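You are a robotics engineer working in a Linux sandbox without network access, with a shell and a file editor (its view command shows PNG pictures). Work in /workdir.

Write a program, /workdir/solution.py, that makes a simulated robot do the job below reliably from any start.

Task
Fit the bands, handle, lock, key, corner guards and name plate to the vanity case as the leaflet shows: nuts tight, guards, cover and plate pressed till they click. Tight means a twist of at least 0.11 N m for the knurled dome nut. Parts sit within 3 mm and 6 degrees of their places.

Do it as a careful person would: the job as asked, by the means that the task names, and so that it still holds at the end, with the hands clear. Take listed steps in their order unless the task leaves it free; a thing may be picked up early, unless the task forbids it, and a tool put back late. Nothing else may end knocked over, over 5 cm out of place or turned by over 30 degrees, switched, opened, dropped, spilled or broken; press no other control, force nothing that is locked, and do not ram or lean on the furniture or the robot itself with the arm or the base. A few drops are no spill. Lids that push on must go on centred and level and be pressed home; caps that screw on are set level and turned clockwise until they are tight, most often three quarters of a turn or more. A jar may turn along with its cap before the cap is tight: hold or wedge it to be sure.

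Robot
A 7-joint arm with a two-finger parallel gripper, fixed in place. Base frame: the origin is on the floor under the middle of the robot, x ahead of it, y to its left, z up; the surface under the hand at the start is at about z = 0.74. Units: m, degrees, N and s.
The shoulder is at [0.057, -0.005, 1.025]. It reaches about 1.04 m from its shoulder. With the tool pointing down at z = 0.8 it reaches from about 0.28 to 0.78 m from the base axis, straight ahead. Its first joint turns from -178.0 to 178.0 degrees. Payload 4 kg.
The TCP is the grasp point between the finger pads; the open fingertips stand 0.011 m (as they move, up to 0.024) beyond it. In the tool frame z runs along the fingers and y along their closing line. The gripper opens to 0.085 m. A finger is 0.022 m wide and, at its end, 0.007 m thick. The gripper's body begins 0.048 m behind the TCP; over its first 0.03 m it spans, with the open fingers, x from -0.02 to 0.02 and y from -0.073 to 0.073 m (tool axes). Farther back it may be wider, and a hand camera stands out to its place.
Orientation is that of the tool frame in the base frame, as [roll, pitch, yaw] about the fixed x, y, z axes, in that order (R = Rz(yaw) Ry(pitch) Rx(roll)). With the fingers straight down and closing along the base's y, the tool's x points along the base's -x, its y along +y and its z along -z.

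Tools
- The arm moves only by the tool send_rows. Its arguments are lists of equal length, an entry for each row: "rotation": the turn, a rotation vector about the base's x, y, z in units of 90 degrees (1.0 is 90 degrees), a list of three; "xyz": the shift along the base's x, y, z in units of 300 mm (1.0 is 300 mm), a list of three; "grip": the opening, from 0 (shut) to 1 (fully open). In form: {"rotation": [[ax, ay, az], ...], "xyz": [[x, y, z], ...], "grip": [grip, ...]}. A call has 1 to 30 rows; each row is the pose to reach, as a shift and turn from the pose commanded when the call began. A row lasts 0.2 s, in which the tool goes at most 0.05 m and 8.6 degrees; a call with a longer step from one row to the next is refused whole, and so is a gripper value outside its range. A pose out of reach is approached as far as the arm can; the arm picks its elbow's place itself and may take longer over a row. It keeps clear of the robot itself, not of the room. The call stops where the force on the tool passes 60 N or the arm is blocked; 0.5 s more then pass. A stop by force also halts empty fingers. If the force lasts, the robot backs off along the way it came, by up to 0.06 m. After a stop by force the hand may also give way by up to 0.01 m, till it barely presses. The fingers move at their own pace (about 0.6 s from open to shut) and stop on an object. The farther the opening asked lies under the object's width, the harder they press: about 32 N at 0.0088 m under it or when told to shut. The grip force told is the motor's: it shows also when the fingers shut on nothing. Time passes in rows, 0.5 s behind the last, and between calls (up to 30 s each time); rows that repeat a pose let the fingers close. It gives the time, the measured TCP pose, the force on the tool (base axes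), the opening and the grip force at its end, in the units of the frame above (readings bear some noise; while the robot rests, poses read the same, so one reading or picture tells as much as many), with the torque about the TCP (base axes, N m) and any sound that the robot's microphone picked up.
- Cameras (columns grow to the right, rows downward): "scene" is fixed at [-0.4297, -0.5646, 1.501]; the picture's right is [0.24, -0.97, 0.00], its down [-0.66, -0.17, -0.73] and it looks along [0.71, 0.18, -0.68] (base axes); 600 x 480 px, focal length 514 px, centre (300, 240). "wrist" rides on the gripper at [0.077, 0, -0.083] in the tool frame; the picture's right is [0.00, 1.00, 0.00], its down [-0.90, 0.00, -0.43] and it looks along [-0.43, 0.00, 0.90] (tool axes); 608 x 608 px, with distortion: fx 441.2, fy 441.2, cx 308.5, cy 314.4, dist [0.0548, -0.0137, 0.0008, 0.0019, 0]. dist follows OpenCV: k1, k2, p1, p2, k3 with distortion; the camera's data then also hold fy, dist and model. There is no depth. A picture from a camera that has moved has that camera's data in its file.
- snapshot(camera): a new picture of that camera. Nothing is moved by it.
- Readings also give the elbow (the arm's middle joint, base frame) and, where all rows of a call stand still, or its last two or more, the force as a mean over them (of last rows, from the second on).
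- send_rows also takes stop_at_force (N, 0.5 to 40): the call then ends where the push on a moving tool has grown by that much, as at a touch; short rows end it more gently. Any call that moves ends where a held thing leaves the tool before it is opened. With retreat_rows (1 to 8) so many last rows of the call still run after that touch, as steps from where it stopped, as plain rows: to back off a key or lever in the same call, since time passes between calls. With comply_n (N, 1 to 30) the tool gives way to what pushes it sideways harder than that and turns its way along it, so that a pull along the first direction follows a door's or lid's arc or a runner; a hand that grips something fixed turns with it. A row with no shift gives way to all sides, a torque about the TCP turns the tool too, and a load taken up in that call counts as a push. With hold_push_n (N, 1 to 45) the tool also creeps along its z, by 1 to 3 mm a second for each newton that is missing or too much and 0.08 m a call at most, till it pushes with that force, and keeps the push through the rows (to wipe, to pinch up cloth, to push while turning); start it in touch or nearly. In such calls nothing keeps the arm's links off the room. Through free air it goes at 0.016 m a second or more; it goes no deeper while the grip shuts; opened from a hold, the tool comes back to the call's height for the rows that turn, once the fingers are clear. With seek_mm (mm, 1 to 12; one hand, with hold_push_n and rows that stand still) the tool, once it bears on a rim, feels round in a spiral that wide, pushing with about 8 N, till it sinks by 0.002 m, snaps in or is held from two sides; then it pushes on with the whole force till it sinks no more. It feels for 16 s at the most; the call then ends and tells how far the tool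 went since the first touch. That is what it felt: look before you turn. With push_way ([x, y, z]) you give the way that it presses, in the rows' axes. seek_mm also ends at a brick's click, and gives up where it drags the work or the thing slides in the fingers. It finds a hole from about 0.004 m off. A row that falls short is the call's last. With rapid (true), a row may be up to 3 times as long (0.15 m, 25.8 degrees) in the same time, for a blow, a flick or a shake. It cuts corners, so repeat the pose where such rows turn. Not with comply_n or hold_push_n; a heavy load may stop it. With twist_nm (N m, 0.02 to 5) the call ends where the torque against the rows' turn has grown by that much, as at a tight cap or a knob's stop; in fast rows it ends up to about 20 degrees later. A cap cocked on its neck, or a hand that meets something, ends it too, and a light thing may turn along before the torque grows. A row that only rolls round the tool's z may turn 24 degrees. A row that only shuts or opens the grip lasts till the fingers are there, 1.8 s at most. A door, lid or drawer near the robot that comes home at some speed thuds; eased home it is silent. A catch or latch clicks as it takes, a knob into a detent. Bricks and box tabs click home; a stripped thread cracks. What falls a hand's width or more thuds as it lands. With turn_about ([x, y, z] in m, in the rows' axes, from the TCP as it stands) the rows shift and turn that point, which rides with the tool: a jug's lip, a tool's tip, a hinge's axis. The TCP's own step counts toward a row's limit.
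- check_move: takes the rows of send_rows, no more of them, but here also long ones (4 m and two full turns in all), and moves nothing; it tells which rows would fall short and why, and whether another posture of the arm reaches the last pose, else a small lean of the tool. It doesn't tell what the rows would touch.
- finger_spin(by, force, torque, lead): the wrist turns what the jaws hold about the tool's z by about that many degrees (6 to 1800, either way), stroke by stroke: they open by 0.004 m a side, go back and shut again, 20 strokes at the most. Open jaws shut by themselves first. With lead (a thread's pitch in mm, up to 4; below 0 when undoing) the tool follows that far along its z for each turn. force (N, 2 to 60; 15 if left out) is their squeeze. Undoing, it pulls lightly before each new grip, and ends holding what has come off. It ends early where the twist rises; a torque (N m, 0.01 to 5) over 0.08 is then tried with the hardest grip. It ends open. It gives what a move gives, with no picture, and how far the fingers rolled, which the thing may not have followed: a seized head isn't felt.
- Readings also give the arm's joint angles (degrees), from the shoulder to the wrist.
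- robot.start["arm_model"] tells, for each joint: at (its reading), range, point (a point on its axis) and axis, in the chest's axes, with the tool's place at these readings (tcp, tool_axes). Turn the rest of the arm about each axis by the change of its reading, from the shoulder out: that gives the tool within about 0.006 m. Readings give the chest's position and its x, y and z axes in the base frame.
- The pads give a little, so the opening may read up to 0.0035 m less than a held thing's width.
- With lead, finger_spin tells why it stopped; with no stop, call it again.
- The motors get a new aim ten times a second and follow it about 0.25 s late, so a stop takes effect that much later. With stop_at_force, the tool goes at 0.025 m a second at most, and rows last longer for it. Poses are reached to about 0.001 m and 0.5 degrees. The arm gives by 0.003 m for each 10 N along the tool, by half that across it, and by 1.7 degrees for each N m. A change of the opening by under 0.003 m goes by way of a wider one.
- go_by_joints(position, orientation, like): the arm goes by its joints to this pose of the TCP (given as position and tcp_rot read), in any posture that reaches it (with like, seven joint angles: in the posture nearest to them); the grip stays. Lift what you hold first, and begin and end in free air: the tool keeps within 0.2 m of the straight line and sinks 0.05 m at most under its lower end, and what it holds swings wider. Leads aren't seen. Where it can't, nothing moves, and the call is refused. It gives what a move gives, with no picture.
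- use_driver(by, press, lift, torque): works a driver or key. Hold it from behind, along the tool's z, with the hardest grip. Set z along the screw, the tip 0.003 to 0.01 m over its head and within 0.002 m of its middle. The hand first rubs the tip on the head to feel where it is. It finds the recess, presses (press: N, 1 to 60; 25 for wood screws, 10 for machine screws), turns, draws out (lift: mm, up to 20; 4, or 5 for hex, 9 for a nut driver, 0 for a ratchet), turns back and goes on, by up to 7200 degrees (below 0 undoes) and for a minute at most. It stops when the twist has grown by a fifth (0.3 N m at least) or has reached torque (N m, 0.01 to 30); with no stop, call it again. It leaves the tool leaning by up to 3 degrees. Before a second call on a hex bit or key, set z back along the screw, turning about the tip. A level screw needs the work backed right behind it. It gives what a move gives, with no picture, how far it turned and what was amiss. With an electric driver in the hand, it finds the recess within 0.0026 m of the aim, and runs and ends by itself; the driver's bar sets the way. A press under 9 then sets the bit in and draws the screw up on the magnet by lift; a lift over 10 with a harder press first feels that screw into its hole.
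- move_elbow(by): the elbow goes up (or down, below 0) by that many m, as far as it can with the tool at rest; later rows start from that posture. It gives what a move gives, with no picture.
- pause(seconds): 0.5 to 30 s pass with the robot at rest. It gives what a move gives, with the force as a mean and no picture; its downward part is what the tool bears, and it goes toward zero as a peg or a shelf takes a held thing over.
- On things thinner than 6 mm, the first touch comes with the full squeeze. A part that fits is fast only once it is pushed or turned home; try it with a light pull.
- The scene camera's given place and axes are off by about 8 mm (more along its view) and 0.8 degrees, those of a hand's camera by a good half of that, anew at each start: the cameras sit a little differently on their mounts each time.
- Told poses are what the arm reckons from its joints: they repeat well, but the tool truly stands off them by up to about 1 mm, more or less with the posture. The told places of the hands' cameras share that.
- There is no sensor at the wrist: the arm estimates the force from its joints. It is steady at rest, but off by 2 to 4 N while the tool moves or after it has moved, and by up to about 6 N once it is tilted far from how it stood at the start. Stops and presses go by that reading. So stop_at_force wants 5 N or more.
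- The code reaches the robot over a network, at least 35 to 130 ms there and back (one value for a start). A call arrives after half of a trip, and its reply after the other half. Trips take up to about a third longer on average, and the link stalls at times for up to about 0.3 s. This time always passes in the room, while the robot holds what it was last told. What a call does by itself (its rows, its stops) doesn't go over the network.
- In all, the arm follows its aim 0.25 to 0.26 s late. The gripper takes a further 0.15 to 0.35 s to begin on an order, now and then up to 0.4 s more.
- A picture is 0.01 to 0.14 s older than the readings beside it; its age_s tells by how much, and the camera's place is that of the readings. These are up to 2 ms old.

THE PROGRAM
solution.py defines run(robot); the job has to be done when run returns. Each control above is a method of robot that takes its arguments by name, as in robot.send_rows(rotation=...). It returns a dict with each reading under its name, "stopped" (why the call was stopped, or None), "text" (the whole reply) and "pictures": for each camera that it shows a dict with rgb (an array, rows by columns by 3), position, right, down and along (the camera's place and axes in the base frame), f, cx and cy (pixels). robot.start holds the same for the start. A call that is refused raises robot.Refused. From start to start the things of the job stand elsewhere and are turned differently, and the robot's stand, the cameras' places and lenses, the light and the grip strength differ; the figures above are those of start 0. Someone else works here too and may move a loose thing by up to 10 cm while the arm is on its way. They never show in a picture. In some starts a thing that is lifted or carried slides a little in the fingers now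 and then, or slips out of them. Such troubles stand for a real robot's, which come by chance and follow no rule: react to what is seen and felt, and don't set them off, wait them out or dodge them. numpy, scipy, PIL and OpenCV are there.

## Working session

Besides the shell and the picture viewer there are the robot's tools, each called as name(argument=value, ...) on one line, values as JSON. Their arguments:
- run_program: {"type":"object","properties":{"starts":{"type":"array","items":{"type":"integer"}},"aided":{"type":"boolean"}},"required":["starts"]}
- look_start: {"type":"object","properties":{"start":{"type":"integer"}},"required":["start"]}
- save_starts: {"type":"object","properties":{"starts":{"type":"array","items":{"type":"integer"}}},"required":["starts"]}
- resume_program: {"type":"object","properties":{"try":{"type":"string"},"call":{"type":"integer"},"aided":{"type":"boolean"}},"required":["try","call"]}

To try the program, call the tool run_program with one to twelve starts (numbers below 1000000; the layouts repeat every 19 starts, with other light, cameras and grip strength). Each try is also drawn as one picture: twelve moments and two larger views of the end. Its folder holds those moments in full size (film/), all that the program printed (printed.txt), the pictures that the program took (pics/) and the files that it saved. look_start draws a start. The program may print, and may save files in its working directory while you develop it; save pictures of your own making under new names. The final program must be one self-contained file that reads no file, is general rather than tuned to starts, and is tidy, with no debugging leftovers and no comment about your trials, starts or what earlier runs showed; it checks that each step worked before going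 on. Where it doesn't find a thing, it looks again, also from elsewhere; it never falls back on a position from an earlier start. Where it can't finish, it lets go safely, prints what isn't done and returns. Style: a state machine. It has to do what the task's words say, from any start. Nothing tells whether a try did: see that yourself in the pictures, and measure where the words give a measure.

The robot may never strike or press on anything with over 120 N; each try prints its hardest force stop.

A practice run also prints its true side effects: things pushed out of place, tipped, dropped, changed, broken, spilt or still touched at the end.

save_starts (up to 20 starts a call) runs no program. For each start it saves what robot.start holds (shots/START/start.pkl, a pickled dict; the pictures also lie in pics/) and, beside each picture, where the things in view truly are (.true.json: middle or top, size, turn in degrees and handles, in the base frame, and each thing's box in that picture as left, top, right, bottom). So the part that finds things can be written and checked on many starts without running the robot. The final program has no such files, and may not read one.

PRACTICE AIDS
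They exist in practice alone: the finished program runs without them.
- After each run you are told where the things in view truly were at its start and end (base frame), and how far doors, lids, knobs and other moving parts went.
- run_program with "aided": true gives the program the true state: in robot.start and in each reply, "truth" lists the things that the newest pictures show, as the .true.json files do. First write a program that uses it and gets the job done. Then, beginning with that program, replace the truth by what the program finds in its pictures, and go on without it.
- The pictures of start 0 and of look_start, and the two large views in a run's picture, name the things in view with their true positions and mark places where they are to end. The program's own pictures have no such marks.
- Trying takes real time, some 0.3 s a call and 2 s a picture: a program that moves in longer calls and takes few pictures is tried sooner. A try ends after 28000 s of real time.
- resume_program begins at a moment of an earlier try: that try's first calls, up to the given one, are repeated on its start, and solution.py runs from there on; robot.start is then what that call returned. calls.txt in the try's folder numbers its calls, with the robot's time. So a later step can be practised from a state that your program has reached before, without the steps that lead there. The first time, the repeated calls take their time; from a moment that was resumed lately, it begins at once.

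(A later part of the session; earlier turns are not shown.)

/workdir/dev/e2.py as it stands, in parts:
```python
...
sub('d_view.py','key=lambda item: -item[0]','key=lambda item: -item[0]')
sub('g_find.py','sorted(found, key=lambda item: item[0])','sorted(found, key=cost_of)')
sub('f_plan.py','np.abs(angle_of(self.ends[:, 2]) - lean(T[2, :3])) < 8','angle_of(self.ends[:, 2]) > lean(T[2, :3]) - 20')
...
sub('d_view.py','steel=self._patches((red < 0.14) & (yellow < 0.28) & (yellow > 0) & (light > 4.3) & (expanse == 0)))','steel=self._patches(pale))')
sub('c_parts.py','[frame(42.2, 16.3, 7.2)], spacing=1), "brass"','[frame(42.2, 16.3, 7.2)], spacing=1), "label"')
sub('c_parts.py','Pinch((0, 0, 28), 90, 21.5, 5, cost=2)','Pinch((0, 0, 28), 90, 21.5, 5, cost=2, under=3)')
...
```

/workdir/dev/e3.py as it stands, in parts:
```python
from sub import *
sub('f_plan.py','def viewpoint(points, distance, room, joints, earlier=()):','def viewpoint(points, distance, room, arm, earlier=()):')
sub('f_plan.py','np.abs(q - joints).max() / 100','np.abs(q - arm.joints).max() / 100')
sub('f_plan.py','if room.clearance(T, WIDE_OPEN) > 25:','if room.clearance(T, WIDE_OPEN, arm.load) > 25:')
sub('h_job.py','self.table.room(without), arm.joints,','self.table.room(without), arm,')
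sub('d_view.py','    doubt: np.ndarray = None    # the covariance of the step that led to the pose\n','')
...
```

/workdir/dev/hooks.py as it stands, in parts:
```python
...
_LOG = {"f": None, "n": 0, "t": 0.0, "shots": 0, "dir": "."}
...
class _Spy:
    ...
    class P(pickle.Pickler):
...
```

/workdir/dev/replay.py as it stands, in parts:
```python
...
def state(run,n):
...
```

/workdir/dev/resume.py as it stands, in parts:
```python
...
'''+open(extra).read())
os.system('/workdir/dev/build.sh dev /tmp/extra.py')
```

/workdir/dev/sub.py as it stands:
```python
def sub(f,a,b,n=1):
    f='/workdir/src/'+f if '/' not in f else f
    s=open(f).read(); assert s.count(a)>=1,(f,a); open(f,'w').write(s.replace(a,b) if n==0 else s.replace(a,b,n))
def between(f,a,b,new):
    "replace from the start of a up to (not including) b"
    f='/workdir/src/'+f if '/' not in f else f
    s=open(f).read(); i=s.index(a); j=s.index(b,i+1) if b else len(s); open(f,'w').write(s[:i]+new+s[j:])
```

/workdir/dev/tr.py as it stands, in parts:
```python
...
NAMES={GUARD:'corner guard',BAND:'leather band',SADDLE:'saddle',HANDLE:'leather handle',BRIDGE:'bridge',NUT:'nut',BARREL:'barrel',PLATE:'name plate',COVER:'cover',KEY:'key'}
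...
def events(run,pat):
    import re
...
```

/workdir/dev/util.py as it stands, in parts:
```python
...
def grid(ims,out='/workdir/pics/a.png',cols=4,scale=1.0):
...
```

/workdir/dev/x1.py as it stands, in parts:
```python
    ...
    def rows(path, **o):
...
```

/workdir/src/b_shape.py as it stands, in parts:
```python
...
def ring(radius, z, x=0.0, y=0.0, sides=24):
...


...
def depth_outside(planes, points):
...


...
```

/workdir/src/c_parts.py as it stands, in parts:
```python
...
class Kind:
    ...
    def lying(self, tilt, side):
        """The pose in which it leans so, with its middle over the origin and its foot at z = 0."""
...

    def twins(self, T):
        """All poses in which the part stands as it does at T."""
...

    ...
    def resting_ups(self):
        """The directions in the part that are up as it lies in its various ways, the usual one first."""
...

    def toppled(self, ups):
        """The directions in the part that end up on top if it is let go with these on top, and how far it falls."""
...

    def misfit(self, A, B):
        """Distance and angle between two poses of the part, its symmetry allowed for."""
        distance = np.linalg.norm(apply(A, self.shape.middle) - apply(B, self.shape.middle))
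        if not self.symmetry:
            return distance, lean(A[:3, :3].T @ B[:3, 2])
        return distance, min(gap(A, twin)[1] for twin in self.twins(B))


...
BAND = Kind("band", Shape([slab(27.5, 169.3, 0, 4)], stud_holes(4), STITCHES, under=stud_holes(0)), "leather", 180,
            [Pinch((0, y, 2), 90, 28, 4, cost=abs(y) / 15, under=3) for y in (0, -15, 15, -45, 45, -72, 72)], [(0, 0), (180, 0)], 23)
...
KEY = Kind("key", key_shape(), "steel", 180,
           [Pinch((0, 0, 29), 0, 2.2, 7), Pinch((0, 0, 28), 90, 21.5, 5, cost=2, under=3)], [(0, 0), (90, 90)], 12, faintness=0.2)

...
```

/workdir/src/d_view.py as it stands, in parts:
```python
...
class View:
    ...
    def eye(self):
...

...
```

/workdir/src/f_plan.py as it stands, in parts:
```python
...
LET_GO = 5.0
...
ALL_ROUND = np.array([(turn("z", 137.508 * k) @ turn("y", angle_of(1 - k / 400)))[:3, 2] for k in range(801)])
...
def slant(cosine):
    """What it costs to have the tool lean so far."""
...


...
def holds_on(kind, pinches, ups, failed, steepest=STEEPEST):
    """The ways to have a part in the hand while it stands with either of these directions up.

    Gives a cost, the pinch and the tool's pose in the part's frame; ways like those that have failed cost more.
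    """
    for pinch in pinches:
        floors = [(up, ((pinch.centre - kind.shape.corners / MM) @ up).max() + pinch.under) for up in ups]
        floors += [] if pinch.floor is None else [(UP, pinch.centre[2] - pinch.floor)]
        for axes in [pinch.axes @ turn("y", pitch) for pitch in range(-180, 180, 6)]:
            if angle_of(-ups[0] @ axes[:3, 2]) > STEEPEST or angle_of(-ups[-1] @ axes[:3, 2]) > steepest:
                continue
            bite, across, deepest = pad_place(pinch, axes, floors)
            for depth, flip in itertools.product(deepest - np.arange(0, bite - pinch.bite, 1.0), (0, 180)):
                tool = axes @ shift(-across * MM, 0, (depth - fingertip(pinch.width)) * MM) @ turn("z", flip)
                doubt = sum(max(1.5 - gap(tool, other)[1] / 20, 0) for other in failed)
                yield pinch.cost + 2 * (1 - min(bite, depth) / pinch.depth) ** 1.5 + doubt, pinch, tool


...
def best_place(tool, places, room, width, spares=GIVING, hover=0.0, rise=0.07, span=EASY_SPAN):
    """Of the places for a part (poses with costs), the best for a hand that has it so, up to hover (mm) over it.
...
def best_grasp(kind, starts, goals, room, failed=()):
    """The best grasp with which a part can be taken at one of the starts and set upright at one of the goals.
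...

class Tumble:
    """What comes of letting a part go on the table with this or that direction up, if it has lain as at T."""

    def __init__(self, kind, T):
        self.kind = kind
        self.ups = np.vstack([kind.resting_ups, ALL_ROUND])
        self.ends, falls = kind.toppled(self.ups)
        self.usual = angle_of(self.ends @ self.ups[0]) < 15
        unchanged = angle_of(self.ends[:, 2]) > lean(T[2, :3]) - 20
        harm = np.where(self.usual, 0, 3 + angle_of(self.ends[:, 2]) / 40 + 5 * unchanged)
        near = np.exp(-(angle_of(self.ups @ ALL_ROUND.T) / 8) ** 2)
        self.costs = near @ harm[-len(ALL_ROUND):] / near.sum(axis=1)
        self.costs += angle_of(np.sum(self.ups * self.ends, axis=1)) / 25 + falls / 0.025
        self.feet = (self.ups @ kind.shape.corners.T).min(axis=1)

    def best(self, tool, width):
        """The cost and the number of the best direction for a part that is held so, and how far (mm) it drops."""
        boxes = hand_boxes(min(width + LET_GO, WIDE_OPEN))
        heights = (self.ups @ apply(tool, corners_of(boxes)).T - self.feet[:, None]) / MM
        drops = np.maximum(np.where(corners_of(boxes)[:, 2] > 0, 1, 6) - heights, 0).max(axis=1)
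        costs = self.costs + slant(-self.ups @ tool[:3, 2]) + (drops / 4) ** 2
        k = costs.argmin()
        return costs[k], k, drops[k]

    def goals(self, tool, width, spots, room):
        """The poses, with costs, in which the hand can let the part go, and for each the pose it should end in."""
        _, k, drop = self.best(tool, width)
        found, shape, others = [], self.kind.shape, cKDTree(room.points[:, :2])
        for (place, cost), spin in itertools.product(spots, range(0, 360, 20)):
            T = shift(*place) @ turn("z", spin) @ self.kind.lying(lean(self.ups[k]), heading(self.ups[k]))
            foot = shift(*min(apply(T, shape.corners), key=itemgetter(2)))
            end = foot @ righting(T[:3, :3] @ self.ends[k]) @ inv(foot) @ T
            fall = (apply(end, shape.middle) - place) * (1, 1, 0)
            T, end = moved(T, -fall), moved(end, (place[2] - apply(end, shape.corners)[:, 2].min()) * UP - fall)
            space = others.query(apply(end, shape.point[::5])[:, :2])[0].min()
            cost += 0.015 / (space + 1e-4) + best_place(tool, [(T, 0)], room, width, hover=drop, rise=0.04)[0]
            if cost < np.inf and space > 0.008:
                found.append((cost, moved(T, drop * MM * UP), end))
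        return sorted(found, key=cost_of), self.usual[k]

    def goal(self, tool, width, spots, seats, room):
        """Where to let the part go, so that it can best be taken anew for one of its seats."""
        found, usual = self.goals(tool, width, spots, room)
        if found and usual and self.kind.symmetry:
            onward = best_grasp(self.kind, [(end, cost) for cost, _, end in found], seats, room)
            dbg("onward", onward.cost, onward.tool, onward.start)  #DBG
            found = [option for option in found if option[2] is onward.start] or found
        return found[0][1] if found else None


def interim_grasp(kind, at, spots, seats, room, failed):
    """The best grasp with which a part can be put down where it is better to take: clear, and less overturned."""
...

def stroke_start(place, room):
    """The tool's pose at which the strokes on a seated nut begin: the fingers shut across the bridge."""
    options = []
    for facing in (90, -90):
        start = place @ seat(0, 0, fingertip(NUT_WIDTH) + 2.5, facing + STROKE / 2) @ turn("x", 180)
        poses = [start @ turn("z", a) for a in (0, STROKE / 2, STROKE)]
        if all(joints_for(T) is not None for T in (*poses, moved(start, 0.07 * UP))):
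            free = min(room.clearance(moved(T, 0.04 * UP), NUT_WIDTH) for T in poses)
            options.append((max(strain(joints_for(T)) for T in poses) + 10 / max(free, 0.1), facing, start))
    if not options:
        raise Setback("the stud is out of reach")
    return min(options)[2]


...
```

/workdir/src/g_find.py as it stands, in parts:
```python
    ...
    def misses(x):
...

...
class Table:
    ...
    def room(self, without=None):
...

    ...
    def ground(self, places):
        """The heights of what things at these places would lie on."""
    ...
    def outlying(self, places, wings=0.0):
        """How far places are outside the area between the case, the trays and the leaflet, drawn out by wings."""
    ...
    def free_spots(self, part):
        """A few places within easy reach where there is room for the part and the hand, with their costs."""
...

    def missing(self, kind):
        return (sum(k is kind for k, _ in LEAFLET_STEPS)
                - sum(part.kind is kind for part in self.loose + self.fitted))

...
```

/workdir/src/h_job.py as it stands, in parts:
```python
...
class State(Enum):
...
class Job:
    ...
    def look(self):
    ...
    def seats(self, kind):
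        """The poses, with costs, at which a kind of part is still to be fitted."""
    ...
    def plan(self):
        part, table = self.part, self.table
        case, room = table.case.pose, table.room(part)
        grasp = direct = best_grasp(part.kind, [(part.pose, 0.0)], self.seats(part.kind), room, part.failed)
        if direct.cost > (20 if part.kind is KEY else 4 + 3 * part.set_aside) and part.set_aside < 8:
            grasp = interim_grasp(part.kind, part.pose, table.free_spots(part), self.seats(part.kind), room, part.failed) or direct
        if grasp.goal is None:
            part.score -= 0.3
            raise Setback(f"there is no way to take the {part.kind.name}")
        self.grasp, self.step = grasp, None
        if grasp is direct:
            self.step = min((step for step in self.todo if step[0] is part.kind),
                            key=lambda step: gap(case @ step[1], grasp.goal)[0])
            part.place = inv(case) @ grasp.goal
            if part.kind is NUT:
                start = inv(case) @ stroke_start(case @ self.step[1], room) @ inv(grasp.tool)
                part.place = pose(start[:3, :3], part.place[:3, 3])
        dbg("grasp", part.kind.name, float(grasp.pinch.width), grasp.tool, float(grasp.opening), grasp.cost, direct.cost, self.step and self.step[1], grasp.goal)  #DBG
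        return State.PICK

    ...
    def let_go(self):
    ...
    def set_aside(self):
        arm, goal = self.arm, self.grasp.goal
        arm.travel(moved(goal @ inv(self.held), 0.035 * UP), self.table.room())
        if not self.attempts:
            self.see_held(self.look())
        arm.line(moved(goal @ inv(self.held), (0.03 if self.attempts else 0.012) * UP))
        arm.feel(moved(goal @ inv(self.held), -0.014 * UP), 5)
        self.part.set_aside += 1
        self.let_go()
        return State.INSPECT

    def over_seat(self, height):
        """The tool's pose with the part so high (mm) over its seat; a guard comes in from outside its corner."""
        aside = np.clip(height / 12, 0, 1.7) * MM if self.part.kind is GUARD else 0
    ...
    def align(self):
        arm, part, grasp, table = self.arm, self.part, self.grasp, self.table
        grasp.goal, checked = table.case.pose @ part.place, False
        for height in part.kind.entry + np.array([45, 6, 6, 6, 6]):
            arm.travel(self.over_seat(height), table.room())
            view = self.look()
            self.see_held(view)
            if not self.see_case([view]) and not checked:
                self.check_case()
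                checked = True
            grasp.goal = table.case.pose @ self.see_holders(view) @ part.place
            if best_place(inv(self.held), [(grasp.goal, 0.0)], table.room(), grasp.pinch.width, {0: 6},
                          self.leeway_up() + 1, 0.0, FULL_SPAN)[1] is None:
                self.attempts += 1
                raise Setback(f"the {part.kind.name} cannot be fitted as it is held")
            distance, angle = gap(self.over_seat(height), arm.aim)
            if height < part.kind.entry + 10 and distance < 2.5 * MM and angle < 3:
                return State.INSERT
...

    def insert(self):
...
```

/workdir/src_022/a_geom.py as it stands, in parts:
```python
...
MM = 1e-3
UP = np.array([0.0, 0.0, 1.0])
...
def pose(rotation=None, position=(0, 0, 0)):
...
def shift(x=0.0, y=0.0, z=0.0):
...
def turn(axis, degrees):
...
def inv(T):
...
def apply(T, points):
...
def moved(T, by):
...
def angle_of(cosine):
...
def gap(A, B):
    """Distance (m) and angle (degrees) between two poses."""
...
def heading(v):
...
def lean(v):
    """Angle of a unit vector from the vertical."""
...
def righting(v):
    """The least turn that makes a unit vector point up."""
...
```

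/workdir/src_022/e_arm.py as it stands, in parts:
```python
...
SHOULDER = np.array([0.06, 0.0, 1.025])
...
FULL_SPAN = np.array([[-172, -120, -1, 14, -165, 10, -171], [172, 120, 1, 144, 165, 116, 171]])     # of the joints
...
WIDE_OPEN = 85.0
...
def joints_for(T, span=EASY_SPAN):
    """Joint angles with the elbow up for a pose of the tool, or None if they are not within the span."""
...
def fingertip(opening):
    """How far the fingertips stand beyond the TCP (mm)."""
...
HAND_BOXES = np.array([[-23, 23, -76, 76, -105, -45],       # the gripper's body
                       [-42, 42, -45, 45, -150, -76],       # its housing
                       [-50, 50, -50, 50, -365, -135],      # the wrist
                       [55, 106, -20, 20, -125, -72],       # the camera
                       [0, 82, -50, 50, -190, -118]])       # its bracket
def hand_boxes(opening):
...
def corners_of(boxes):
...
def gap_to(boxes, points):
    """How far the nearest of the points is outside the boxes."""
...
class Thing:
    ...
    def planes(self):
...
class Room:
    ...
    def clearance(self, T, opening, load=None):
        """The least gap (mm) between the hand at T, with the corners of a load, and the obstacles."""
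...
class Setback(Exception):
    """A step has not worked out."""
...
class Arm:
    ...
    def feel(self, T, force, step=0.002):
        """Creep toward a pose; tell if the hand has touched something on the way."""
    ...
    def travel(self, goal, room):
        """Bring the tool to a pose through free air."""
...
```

```bash
cd /workdir && cat > /tmp/e1.py <<'E'
import sys; sys.path.insert(0,'/workdir/dev')
from sub import *
sub('c_parts.py','''    def misfit(self, A, B):''','''    def tipped(self, T, up, share=1.0):
        """The pose after the part has tipped over its lowest corner, so much of the way till this direction is up."""
        foot = shift(*min(apply(T, self.shape.corners), key=itemgetter(2)))
        T = foot @ between(np.eye(4), righting(T[:3, :3] @ up), share) @ inv(foot) @ T
        return moved(T, (foot[2, 3] - apply(T, self.shape.corners)[:, 2].min()) * UP)

    def misfit(self, A, B):''')
between('f_plan.py','class Tumble:','    def goal(self, tool','''class Tumble:
    """What comes of letting a part go on the table with this or that direction up, if it has lain as at T."""

    def __init__(self, kind, T):
        self.kind = kind
        self.ups = np.vstack([kind.resting_ups, ALL_ROUND])
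        self.ends, falls = kind.toppled(self.ups)
        self.usual = angle_of(self.ends @ self.ups[0]) < 15
        swings = angle_of(np.sum(self.ups * self.ends, axis=1))
        gain = (angle_of(self.ends[:, 2]) < lean(T[2, :3]) - 20) & (swings < 25)
        harm = np.where(self.usual, 0, np.where(gain, 4, 11) + angle_of(self.ends[:, 2]) / 40)
        near = np.exp(-(angle_of(self.ups @ ALL_ROUND.T) / 12) ** 2)
        self.costs = near @ harm[-len(ALL_ROUND):] / near.sum(axis=1) + swings / 25 + falls / 0.025
        self.feet = (self.ups @ kind.shape.corners.T).min(axis=1)

    def poised(self, k):
        return self.kind.lying(lean(self.ups[k]), heading(self.ups[k]))

    def hits_hand(self, tool, k):
        T, points = self.poised(k), self.kind.shape.point[::3]
        swept = np.vstack([apply(self.kind.tipped(T, self.ends[k], share), points) for share in (0.25, 0.5, 0.75)])
        return gap_to(HAND_BOXES * MM, apply(inv(T @ tool), swept)) < 3 * MM

    def best(self, tool, width):
        """The cost and the number of the best direction for a part that is held so, and how far (mm) it drops."""
        boxes = hand_boxes(min(width + LET_GO, WIDE_OPEN))
        heights = (self.ups @ apply(tool, corners_of(boxes)).T - self.feet[:, None]) / MM
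        drops = np.maximum(np.where(corners_of(boxes)[:, 2] > 0, 1, 6) - heights, 0).max(axis=1)
        costs = self.costs + slant(-self.ups @ tool[:3, 2]) + (drops / 4) ** 2
        for k in np.argsort(costs)[:12]:
            if self.kind.shape.radius < 0.03 or not self.hits_hand(tool, k):
                return costs[k], k, drops[k]
        return costs.min() + 10, costs.argmin(), drops[costs.argmin()]

    def goals(self, tool, width, spots, room):
        """The poses, with costs, in which the hand can let the part go, and for each the pose it should end in."""
        _, k, drop = self.best(tool, width)
        found, shape, others = [], self.kind.shape, cKDTree(room.points[:, :2])
        fallen = self.kind.tipped(self.poised(k), self.ends[k])
        centring = shift(*-apply(fallen, shape.middle)[:2])
        for (place, cost), spin in itertools.product(spots, range(0, 360, 20)):
            T, end = (shift(*place) @ turn("z", spin) @ centring @ B for B in (self.poised(k), fallen))
            space = others.query(apply(end, shape.point[::5])[:, :2])[0].min()
            cost += 0.015 / (space + 1e-4) + best_place(tool, [(T, 0)], room, width, hover=drop, rise=0.04)[0]
            if cost < np.inf and space > 0.008:
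                found.append((cost, moved(T, drop * MM * UP), end))
        return sorted(found, key=cost_of), self.usual[k]

''')
sub('f_plan.py','''                doubt = sum(max(1.5 - gap(tool, other)[1] / 20, 0) for other in failed)
''','''                doubt = sum(max(2 - unlikeness(tool, twins) / 15, 0) for twins in failures)
''')
sub('f_plan.py','''    for pinch in pinches:
        floors =''','''    def unlikeness(tool, others):
        return np.min(angle_of(others[:, :3, 2] @ tool[:3, 2]) + angle_of(np.abs(others[:, :3, 1] @ tool[:3, 1])))

    failures = [np.array(kind.twins(np.eye(4))) @ tool for tool in failed]
    for pinch in pinches:
        floors =''')
sub('h_job.py','''        self.part.set_aside += 1
        self.let_go()
        return State.INSPECT
''','''        self.part.set_aside += 1
        self.let_go()
        kind, T = self.part.kind, self.part.pose
        self.part.pose = kind.tipped(T, kind.toppled(T[2:3, :3])[0][0])
        return State.INSPECT
''')
sub('h_job.py','''        case, room = table.case.pose, table.room(part)
        grasp = direct''','''        case, room = table.case.pose, table.room(part)
        if part.turned_by and lean(part.pose[:3, 2]) > max(lean(part.turned_by.start[:3, 2]) - 20, 60):
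            part.failed.append(part.turned_by.tool)
        part.turned_by = None
        grasp = direct''')
sub('h_job.py','''        self.part.set_aside += 1
''','''        self.part.set_aside, self.part.turned_by = self.part.set_aside + 1, self.grasp
''')
sub('g_find.py','''taken anew

''','''taken anew
    turned_by: Grasp = None                         # the grasp with which that has just been done

''')
sub('h_job.py','''            arm.travel(self.over_seat(height), table.room())
            view = self.look()
''','''            if gap(arm.aim, self.over_seat(height))[0] > 0.015:
                arm.travel(self.over_seat(part.kind.entry + 45), table.room())
            if height < part.kind.entry + 10 and arm.feel(self.over_seat(height), 8, 0.005):
                raise Setback(f"something is in the way of the {part.kind.name}")
            view = self.look()
''')
E
python3 /tmp/e1.py; cat > dev/t45.py <<'E'
"synthetic drops: plan the way back to the seat for each kind and rest"
from tr import *
import time
rng=np.random.default_rng(int(sys.argv[1])); N=int(sys.argv[2]); runs=sorted(glob.glob('/workdir/runs/021_start*'))
for kind in NAMES:
  if len(sys.argv)>3 and not any(w in kind.name for w in sys.argv[3:]): continue
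  for rest in kind.rests[kind is KEY:4]:
    out=[]
    for _ in range(N):
        while True:
            run=os.path.basename(rng.choice(runs)); ev=events(run,'== PLAN '+kind.name)
            if ev: break
        job=state(run,ev[0][0]); lib._LOG['print']=False; table=job.table; part=job.part; room=table.room(part); seats=job.seats(kind); a=part.middle
        while True:
            p=a+rng.uniform(0,1)**2*(seats[0][0][:3,3]-a)+rng.normal(0,.03,3); T=shift(*p[:2],table.ground(p))@turn('z',rng.uniform(0,360))@kind.lying(*rest)
            pts=apply(T,kind.shape.point)+.5*MM*UP
            if np.ptp(table.ground(pts))==0 and all(depth_outside(pl,pts).min()>0 for th in room.things for pl in th.planes): break
        s=''; t=time.time()
        for k in range(5):
            part.pose=T; g=d=best_grasp(kind,[(T,0.)],seats,room)
            if d.cost>(20 if kind is KEY else 4+3*k): g=interim_grasp(kind,T,table.free_spots(part),seats,room,()) or d
            if g.goal is None: s+='NOWAY(r%.2f w%d)'%(np.hypot(*(part.middle-SHOULDER)[:2]),1000*depth_outside(table.case.planes[0],part.middle)); break
            s+='w%d:%d>%d'%(g.pinch.width,lean(-(g.start@g.tool)[:3,2]),lean(-(g.goal@g.tool)[:3,2]))
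            if g is d: break
            s+='@%d '%lean(g.goal[:3,2]); T=kind.tipped(g.goal,kind.toppled(g.goal[2:3,:3])[0][0]); T=kind.tipped(T,max(kind.resting_ups,key=lambda u:u@T[2,:3]))
            T=moved(T,UP*(table.ground(T[:3,3])-apply(T,kind.shape.corners)[:,2].min()))
        out.append(s+' %ds'%(time.time()-t)*(time.time()-t>10))
    print(kind.name[-6:],rest,' | '.join(out),flush=True)
E
(./py dev/t45.py 0 4 band saddle bridge nut > /tmp/a0 2>&1 &  ./py dev/t45.py 0 4 handle barrel plate cover key > /tmp/a1 2>&1; wait); cat /tmp/a0 /tmp/a1
```

```text
band (0, 0) NOWAY(r0.50 w149) | NOWAY(r0.52 w151) | w28:0>0 | NOWAY(r0.53 w156)
band (180, 0) NOWAY(r0.52 w170) | w28:24>66@89 w28:18>72@89 w28:35>54@89 w28:29>60@89 w28:36>54@89  13s | NOWAY(r0.54 w179) | w28:24>66@89 w28:36>54@89 w28:29>60@89 w28:36>54@89 w28:29>60@89  13s
saddle (0, 0) w22:0>0 | w22:0>0 | w22:6>6 | w78:0>0
saddle (180, 0) w78:29>50@99 w78:35>30@23 w22:0>0 | w78:54>36@90 w78:30>29@30 w22:0>0 | w78:48>34@97 w78:30>25@34 w22:0>0 | w22:18>75@86 w78:36>28@25 w22:0>0
saddle (90, 0) w78:18>33@38 w22:0>0 | w78:12>39@38 w22:0>0 | w78:18>33@38 w22:0>0 | w7:18>41@48 w22:0>0
bridge (0, 0) NOWAY(r0.43 w27) | w19:0>0 | w19:0>0 | w19:18>18
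bridge (180, 0) w20:36>78@65 w19:0>0 | w20:36>79@65 w19:0>0 | w20:36>78@65 w19:0>0 | w20:29>81@68 w19:0>0
bridge (113, 0) w19:17>57@38 w19:0>0 | w19:17>57@38 w19:0>0 | w76:0>64@51 w19:0>0 | w19:17>57@38 w19:0>0
nut (0, 0) w18:6>6@0 w18:0>0 | w18:11>11@0 w18:0>0 | w18:11>11@0 w18:0>0 | w18:0>0
nut (90, 0) w18:33>31@28 w18:0>0 | w18:16>69@26 w18:0>0 | w18:36>23@30 w18:0>0 | w18:12>42@35 w18:0>0
nut (180, 0) w18:18>17@144 w18:18>17@144 w18:18>17@144 w18:18>17@144 w18:18>17@144  121s | w18:18>17@144 w18:17>17@144 w18:17>17@144 w18:17>17@144 w18:17>17@144  81s | w18:24>13@143 w18:17>18@143 w18:18>17@144 w18:17>17@144 w18:17>17@144  89s | w18:18>17@144 w18:17>17@144 w18:17>17@144 w18:17>17@144 w18:17>17@144  93s
handle (0, 0) w14:15>15 | w14:16>16 | w14:0>0 | w14:0>0
handle (93, 90) w17:44>49@4 w14:0>0 | w17:44>50@7 w14:0>0 | w17:3>79@21 w14:0>0 | w47:27>60@7 w14:0>0
barrel (0, 0) w18:11>12 | w12:0>0 | w33:24>24@0 w12:0>0 | w12:0>0
barrel (96, 90) w30:0>68@34 w12:0>0 | w30:42>26@34 w12:0>0 | w30:42>28@31 w12:0>0 | w18:12>61@23 w12:0>0
barrel (115, 0) NOWAY(r0.49 w22) | w12:24>51@38 w12:0>0 | w18:37>39@38 w12:0>0 | w18:0>68@46 w12:0>0
barrel (180, 0) w18:29>35@115 w12:25>51@38 w12:0>0 | w18:24>41@115 w12:25>55@34 w12:0>0 | w30:42>30@107 w18:11>61@23 w12:0>0 12s | w30:42>30@107 w18:11>61@23 w12:0>0
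 plate (0, 0) w50:0>0 | w50:6>5 | w50:0>0 | w50:0>0
 plate (180, 90) w50:47>37@94 w50:24>36@29 w50:0>0 | w49:48>40@91 w50:29>35@24 w50:0>0 | w50:60>29@90 w50:6>40@43 w50:0>0 | w50:60>29@90 w50:6>37@46 w50:0>0
 plate (90, 90) w50:60>68@81 w50:29>30@29 w50:0>0 | w50:0>46@43 w50:0>0 | w49:18>33@38 w50:0>0 | w50:12>34@43 w50:0>0
 cover (0, 0) w43:6>6 | w43:6>6 | w43:29>29@0 w43:0>0 | w31:24>24@0 w43:0>0
 cover (180, 90) w31:11>70@97 w31:42>40@8 w43:0>0 | w43:42>47@90 w43:65>23 | w31:42>66@71 w31:35>37@16 w43:0>0 | w43:30>58@91 w43:48>42
 cover (90, 90) w43:18>42@29 w43:0>0 | w43:18>42@29 w43:0>0 | w43:6>48@35 w43:0>0 | w43:36>36@17 w43:0>0
 cover (90, 0) w31:18>41@30 w43:0>0 | w31:6>40@43 w43:0>0 | w13:6>43@46 w43:0>0 | w31:36>39@14 w43:0>0
key (90, 90) w21:0>0@90 w21:0>0@90 w21:0>0@90 w21:0>0@90 w21:0>0@90  | w21:0>0@90 w21:0>0@90 w21:0>0@90 w21:0>0@90 w21:0>0@90  | w21:6>6@90 w21:0>0@90 w21:0>0@90 w21:0>0@90 w21:0>0@90  | w21:0>0@90 w21:0>0@90 w21:0>0@90 w21:0>0@90 w21:0>0@90 
```

```bash
cd /workdir && cat > /tmp/e1.py <<'E'
import sys; sys.path.insert(0,'/workdir/dev')
from sub import *
between('f_plan.py','''        gain = (angle_of''','''        self.feet =''','''        steady = (angle_of(self.ends @ kind.resting_ups.T).min(axis=1) < 10) & (swings < 25)
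        gain = steady & (angle_of(self.ends[:, 2]) < lean(T[2, :3]) - 20)
        harm = np.where(self.usual, 0, np.where(gain, 4, 11) + angle_of(self.ends[:, 2]) / 40) + swings / 25 + falls / 0.025
        near = np.exp(-(angle_of(self.ups @ ALL_ROUND.T) / 12) ** 2)
        self.costs = 0.8 * near @ harm[-len(ALL_ROUND):] / near.sum(axis=1) + 0.2 * harm
''')
between('f_plan.py','''    for pinch in pinches:
        floors =''','''        floors += []''','''    for pinch, under in [(pinch, under) for pinch in pinches for under in np.arange(pinch.under, -0.1, -1.35)]:
        floors = [(up, ((pinch.centre - kind.shape.corners / MM) @ up).max() + under) for up in ups]
''')
sub('dev/t45.py','''            if np.ptp(table.ground(pts))==0 and''','''            pts=np.vstack([pts+h*MM*UP for h in (0,3,6,9,12,18,25)])
            if np.ptp(table.ground(pts))==0 and''')
E
python3 /tmp/e1.py; (./py dev/t45.py 0 5 band key > /tmp/a0 2>&1 &  ./py dev/t45.py 0 3 nut guard > /tmp/a1 2>&1; wait); cat /tmp/a0 /tmp/a1
```

```text
band (0, 0) w28:42>39@4 w28:0>0 | w28:0>0 | w28:6>6 | w28:0>0 | NOWAY(r0.47 w20) 13s
band (180, 0) NOWAY(r0.50 w140) | w28:42>69@68 w28:0>0 11s | w28:29>79@70 w28:0>0 | w28:0>4@175 w28:41>69@68 w28:0>0 18s | w28:48>67@65 w28:0>0 11s
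key (90, 90) w21:18>71 | w21:42>45@4 w2:0>0 | w21:42>45@4 w2:0>0 | w21:6>6@90 w21:66>24 | NOWAY(r0.48 w30)
 guard (42.2, 45) w19:24>24 | w19:6>35 | w19:24>24
 guard (131, 180) w31:40>68@22 w19:25>18 12s | w31:40>68@22 w19:25>18 | w43:42>68@53 w19:36>6 16s
 guard (131, 270) w43:42>64@52 w19:42>0 17s | w31:40>65@24 w19:42>0 12s | w31:7>54@83 w19:66>24 12s
 guard (116, 45) w43:1>43@71 w19:42>0 | w19:26>33@56 w19:42>0 | w19:26>33@56 w19:42>0
nut (0, 0) w18:0>0 | w18:18>18@0 w18:0>0 | w18:11>11@0 w18:0>0
nut (90, 0) w18:36>23@30 w18:0>0 | w18:44>21@26 w18:0>0 | w18:38>25@28 w18:0>0
nut (180, 0) NOWAY(r0.43 w33) | w18:36>59@84 w18:36>22@31 w18:0>0 21s | w18:36>61@82 w18:24>34@31 w18:0>0 15s
```

```bash
cd /workdir && cat > /tmp/e1.py <<'E'
import sys; sys.path.insert(0,'/workdir/dev')
from sub import *
sub('c_parts.py','under=3)], [(0, 0), (90, 90)], 12','under=3)], [(90, 90), (0, 0)], 12')
sub('f_plan.py','''        self.usual = angle_of(self.ends @ self.ups[0]) < 15
''','''        misses = angle_of(self.ends @ kind.resting_ups.T)
        self.usual = misses[:, :len(kind.twins(T))].min(axis=1) < 15
''')
sub('f_plan.py','(angle_of(self.ends @ kind.resting_ups.T).min(axis=1) < 10)','(misses.min(axis=1) < 10)')
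sub('dev/t45.py','kind.rests[kind is KEY:4]','kind.rests[:1 if kind is KEY else 4]')
sub('dev/t45.py','''            if g.goal is None: s+=''','''            if g.goal is None: IMS.append(topview(table,part))
            if g.goal is None: s+=''')
sub('dev/t45.py','''for kind in NAMES:''','''IMS=[]
def topview(table,part):
    im=np.full((300,300,3),255,np.uint8); room=table.room(part); P=lambda p:np.int32(150+(p-part.middle)[...,:2]*(1000,-1000))
    for p in room.points: cv2.circle(im,tuple(P(p).tolist()),0,(0,0,0) if p[2]>.8 else (0,150,0) if p[2]>.751 else (180,180,180))
    for p in apply(part.pose,part.shape.point): cv2.circle(im,tuple(P(p).tolist()),0,(255,0,0))
    if 'best_drag' in globals():
        try:
            T,by=best_drag(part,room,table.shifts_for(part)); tip=apply(T,(0,0,.024)); cv2.arrowedLine(im,tuple(P(tip).tolist()),tuple(P(tip+by).tolist()),(0,0,255)); print('drag lean',lean(-T[:3,2]).round())
        except Setback: print('no drag')
    return im
for kind in NAMES:''')
open('/workdir/dev/t45.py','a').write("if IMS: grid(IMS,cols=5,out='/workdir/pics/%s.png'%('b' if 'nut' in sys.argv else 'a'))\n")
sub('f_plan.py','''def stroke_start(''','''def best_drag(part, room, shifts):
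    """The tool's pose with the shut fingertips on a part that cannot be taken, and the shift that best frees it."""
    points = apply(part.pose, part.shape.point[::3])
    others = cKDTree(room.points[room.points[:, 2] > points[:, 2].min() + 2 * MM, :2])

    def crowding(by):
        return sum(np.mean(1 / (others.query((points + share * by)[:, :2])[0] / MM + 2)) for share in (0.2, 0.5, 0.8, 1, 1))

    tops = [np.r_[solid[:, :2].mean(axis=0), solid[:, 2].max()] for solid in part.solids]
    top = min(tops, key=lambda top: np.linalg.norm((top - part.middle)[:2]) - top[2])
    for by, tilt in itertools.product(sorted(shifts, key=crowding)[:8], (0, 15, 30, 45)):
        for bearing, spin in itertools.product(range(0, 360, 30 if tilt else 360), range(0, 360, 30)):
            T = shift(*top) @ turn("z", bearing) @ turn("y", 180 + tilt) @ turn("z", spin) @ shift(z=-fingertip(0) * MM)
            T = moved(T, UP * (top[2] - apply(T, corners_of(hand_boxes(0)))[:, 2].min()))
            poses = [moved(T, share * by) @ shift(z=-back) for share in (0, 0.5, 1) for back in (0, 0.035)]
            if all(joints_for(B) is not None for B in poses) and all(room.clearance(B, 0) > 1.5 for B in poses):
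                return T, by
    raise Setback(f"there is no way to get at the {part.kind.name}")


def stroke_start(''')
sub('g_find.py','''    def missing(self, kind):''','''    def shifts_for(self, part):
        """The shifts that take a part neither up a step nor toward the table's edge."""
        shifts = np.vstack([ring(radius, 0, sides=18) for radius in (0.02, 0.04, 0.07)])
        return shifts[(self.ground(part.middle + shifts) <= self.ground(part.middle))
                      & (self.outlying(part.middle + shifts) < max(self.outlying(part.middle), -0.02))]

    def missing(self, kind):''')
E
python3 /tmp/e1.py; (./py dev/t45.py 0 7 band key bridge barrel > /tmp/a0 2>&1 &  ./py dev/t45.py 0 3 nut guard > /tmp/a1 2>&1; wait); cat /tmp/a0 /tmp/a1 | grep -E 'NOWAY|drag|key|rror'; ./py -c "
from util import *
grid([np.array(Image.open('pics/%s.png'%k)) for k in 'ab'],cols=1)"
```

```text
drag lean 15.0
drag lean 0.0
band (0, 0) w28:42>39@4 w28:0>0 | w28:0>0 | w28:6>6 | w28:0>0 | NOWAY(r0.47 w20) 12s | NOWAY(r0.50 w140) | w28:0>0
drag lean 15.0
drag lean 0.0
band (180, 0) w28:29>79@70 w28:0>0 | w28:0>4@175 w28:41>69@68 w28:0>0 18s | w28:48>67@65 w28:0>0 11s | NOWAY(r0.39 w15) | w28:42>72@65 w28:0>0 | NOWAY(r0.47 w148) | w28:36>75@68 w28:0>0
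drag lean 15.0
bridge (113, 0) w19:17>52@43 w19:0>0 | w19:17>52@43 w19:0>0 | w19:17>52@43 w19:0>0 | w78:11>51@50 w19:0>0 | w19:17>45@50 w19:0>0 | NOWAY(r0.79 w314) | w19:17>52@43 w19:0>0
drag lean 15.0
barrel (0, 0) w12:0>0 | NOWAY(r0.44 w25) | w12:0>0 | w18:0>0 | w12:0>0 | w12:0>0 | w12:6>6
drag lean 15.0
barrel (96, 90) w30:11>69@38 w12:0>0 | w30:36>30@29 w12:0>0 | w18:12>58@25 w12:0>0 | w18:12>58@25 w12:0>0 | w18:12>58@25 w12:0>0 | w18:18>48@29 w12:0>0 | NOWAY(r0.38 w15)
drag lean 15.0
key (90, 90) w21:30>21@81 w21:0>0@90 w21:0>0@90 w21:0>0@90 w21:0>0@90  | w21:36>23@102 w21:59>30 | NOWAY(r0.45 w24) | w21:0>0@90 w21:66>24 | w21:0>0@90 w21:66>24 | w21:24>65 | w21:6>6@90 w21:0>0@90 w21:0>0@90 w21:0>0@90 w21:0>0@90 
drag lean 15.0
nut (180, 0) NOWAY(r0.43 w33) | w18:36>59@84 w18:36>22@31 w18:0>0 22s | w18:36>61@82 w18:24>34@31 w18:0>0 16s
```

View /workdir/pics/a.png

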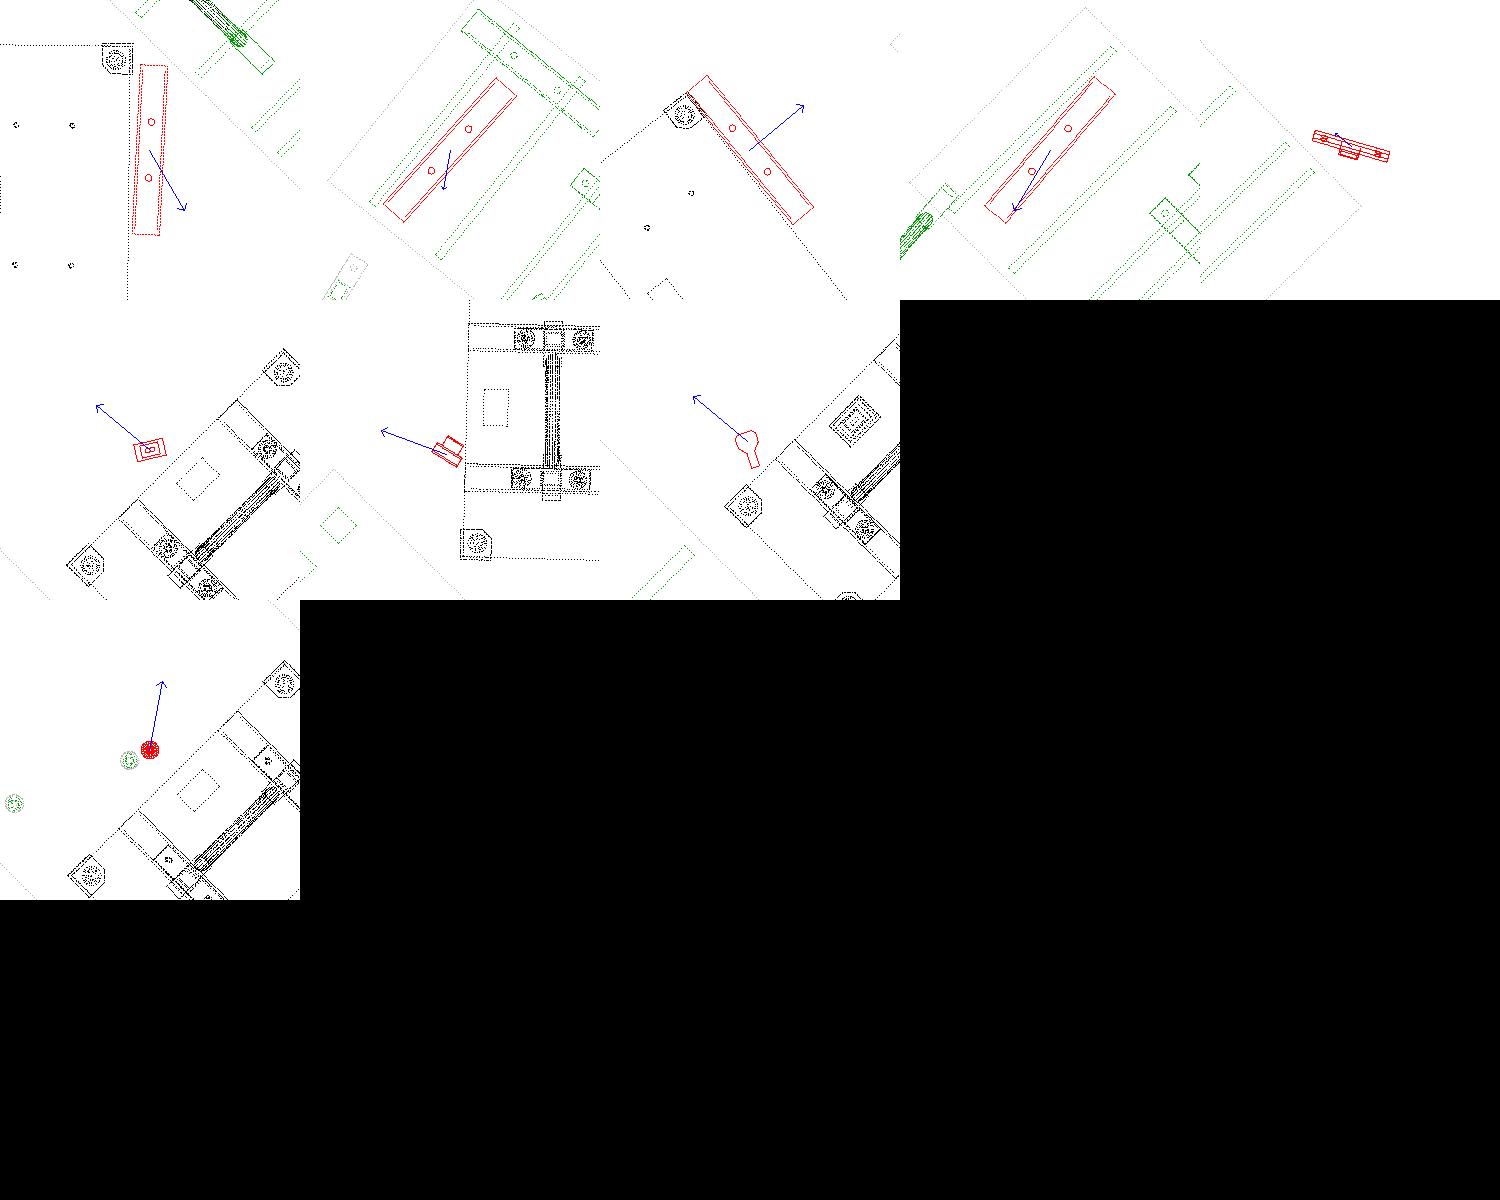

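```bash
cd /workdir && sed -e 's/^            if g.goal is None: IMS.*/            if d.goal is None and (kind is KEY and k==2 or g.goal is None and kind is BAND): why(kind,T,seats,room,table)/' -e 's/^IMS=\[\]/IMS=[]\nexec(open("\/tmp\/why.py").read())/' dev/t45.py > /tmp/t45b.py; cat > /tmp/why.py <<'E'
def why(kind,T,seats,room,table):
    up=T[2,:3]; rows={}
    print(run,'level',table.level,[t.pose[2,3] for t in table.trays],'seat',ps(seats[0][0]))
    for cost,pinch,tool in holds_on(kind,kind.pinches[-1:] if kind is KEY else kind.pinches[:1],(up,UP),()):
        a=round(angle_of(-tool[2,2]))
        if kind is BAND and a>0: continue
        if kind is KEY:
            for k,(S,_) in enumerate(seats):
                B=moved(S@tool,.003*UP); rows[a,k,tool[0,1]>0]='%d'%room.clearance(B,26) if joints_for(B) is not None else 'F' if joints_for(B,FULL_SPAN) is not None else '-'
        else: rows[a,round(tool[2,3]*1000,1),tool[0,1]>0]='%.1f'%room.clearance(T@tool,34)
    print(' '.join('%s:%s'%(k[0],v) for k,v in sorted(rows.items())))
E
./py /tmp/t45b.py 0 7 band key bridge barrel 2>&1 | grep -A1 level | cut -c1-330
```

```text
021_start6 level 0.739606747861225 [np.float64(0.7395939722206737), np.float64(0.7397260981515391)] seat [360.4 -213.3 824.8] yaw -90.6 tilt 0.0
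0:-30.9 0:-30.9 0:-30.9 0:-30.9 0:-30.9 0:-30.9 0:-30.9 0:-30.9 0:-30.9 0:-30.9 0:-30.9 0:-30.9
021_start12 level 0.7393867259407901 [np.float64(0.7390192749930318), np.float64(0.7395711285438722)] seat [535.9 -366.4 824.3] yaw -134.9 tilt 0.0
0:-1.1 0:-1.1 0:-0.8 0:-0.8 0:-1.0 0:-1.0 0:-1.3 0:-1.3 0:-1.6 0:-1.6 0:-1.6 0:-1.6
--
021_start5 level 0.7403386539345589 [np.float64(0.7403932921605791), np.float64(0.7406912987280522)] seat [294.4 -287.3 825.3] yaw -52.0 tilt 0.0

021_start15 level 0.7399707351576179 [np.float64(0.7395671705685876), np.float64(0.7398226414906443)] seat [537.1 -365.4 825.2] yaw -135.0 tilt 0.0

--
021_start14 level 0.7397917834634414 [np.float64(0.739682741515742), np.float64(0.7395973618331968)] seat [481.4 -337.7 833.8] yaw -134.8 tilt 0.0
24:- 24:10 24:F 24:F 30:- 30:- 30:- 30:- 36:- 36:- 36:- 36:- 42:- 42:- 42:F 42:F 48:- 48:- 48:- 48:- 54:- 54:- 54:- 54:- 60:- 60:- 60:- 60:- 66:- 66:- 66:- 66:- 72:- 72:- 72:- 72:-
021_start14 level 0.7397917834634414 [np.float64(0.739682741515742), np.float64(0.7395973618331968)] seat [481.4 -337.7 833.8] yaw -134.8 tilt 0.0
24:- 24:10 24:F 24:F 30:- 30:- 30:- 30:- 36:- 36:- 36:- 36:- 42:- 42:- 42:F 42:F 48:- 48:- 48:- 48:- 54:- 54:- 54:- 54:- 60:- 60:- 60:- 60:- 66:- 66:- 66:- 66:- 72:- 72:- 72:- 72:-
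```

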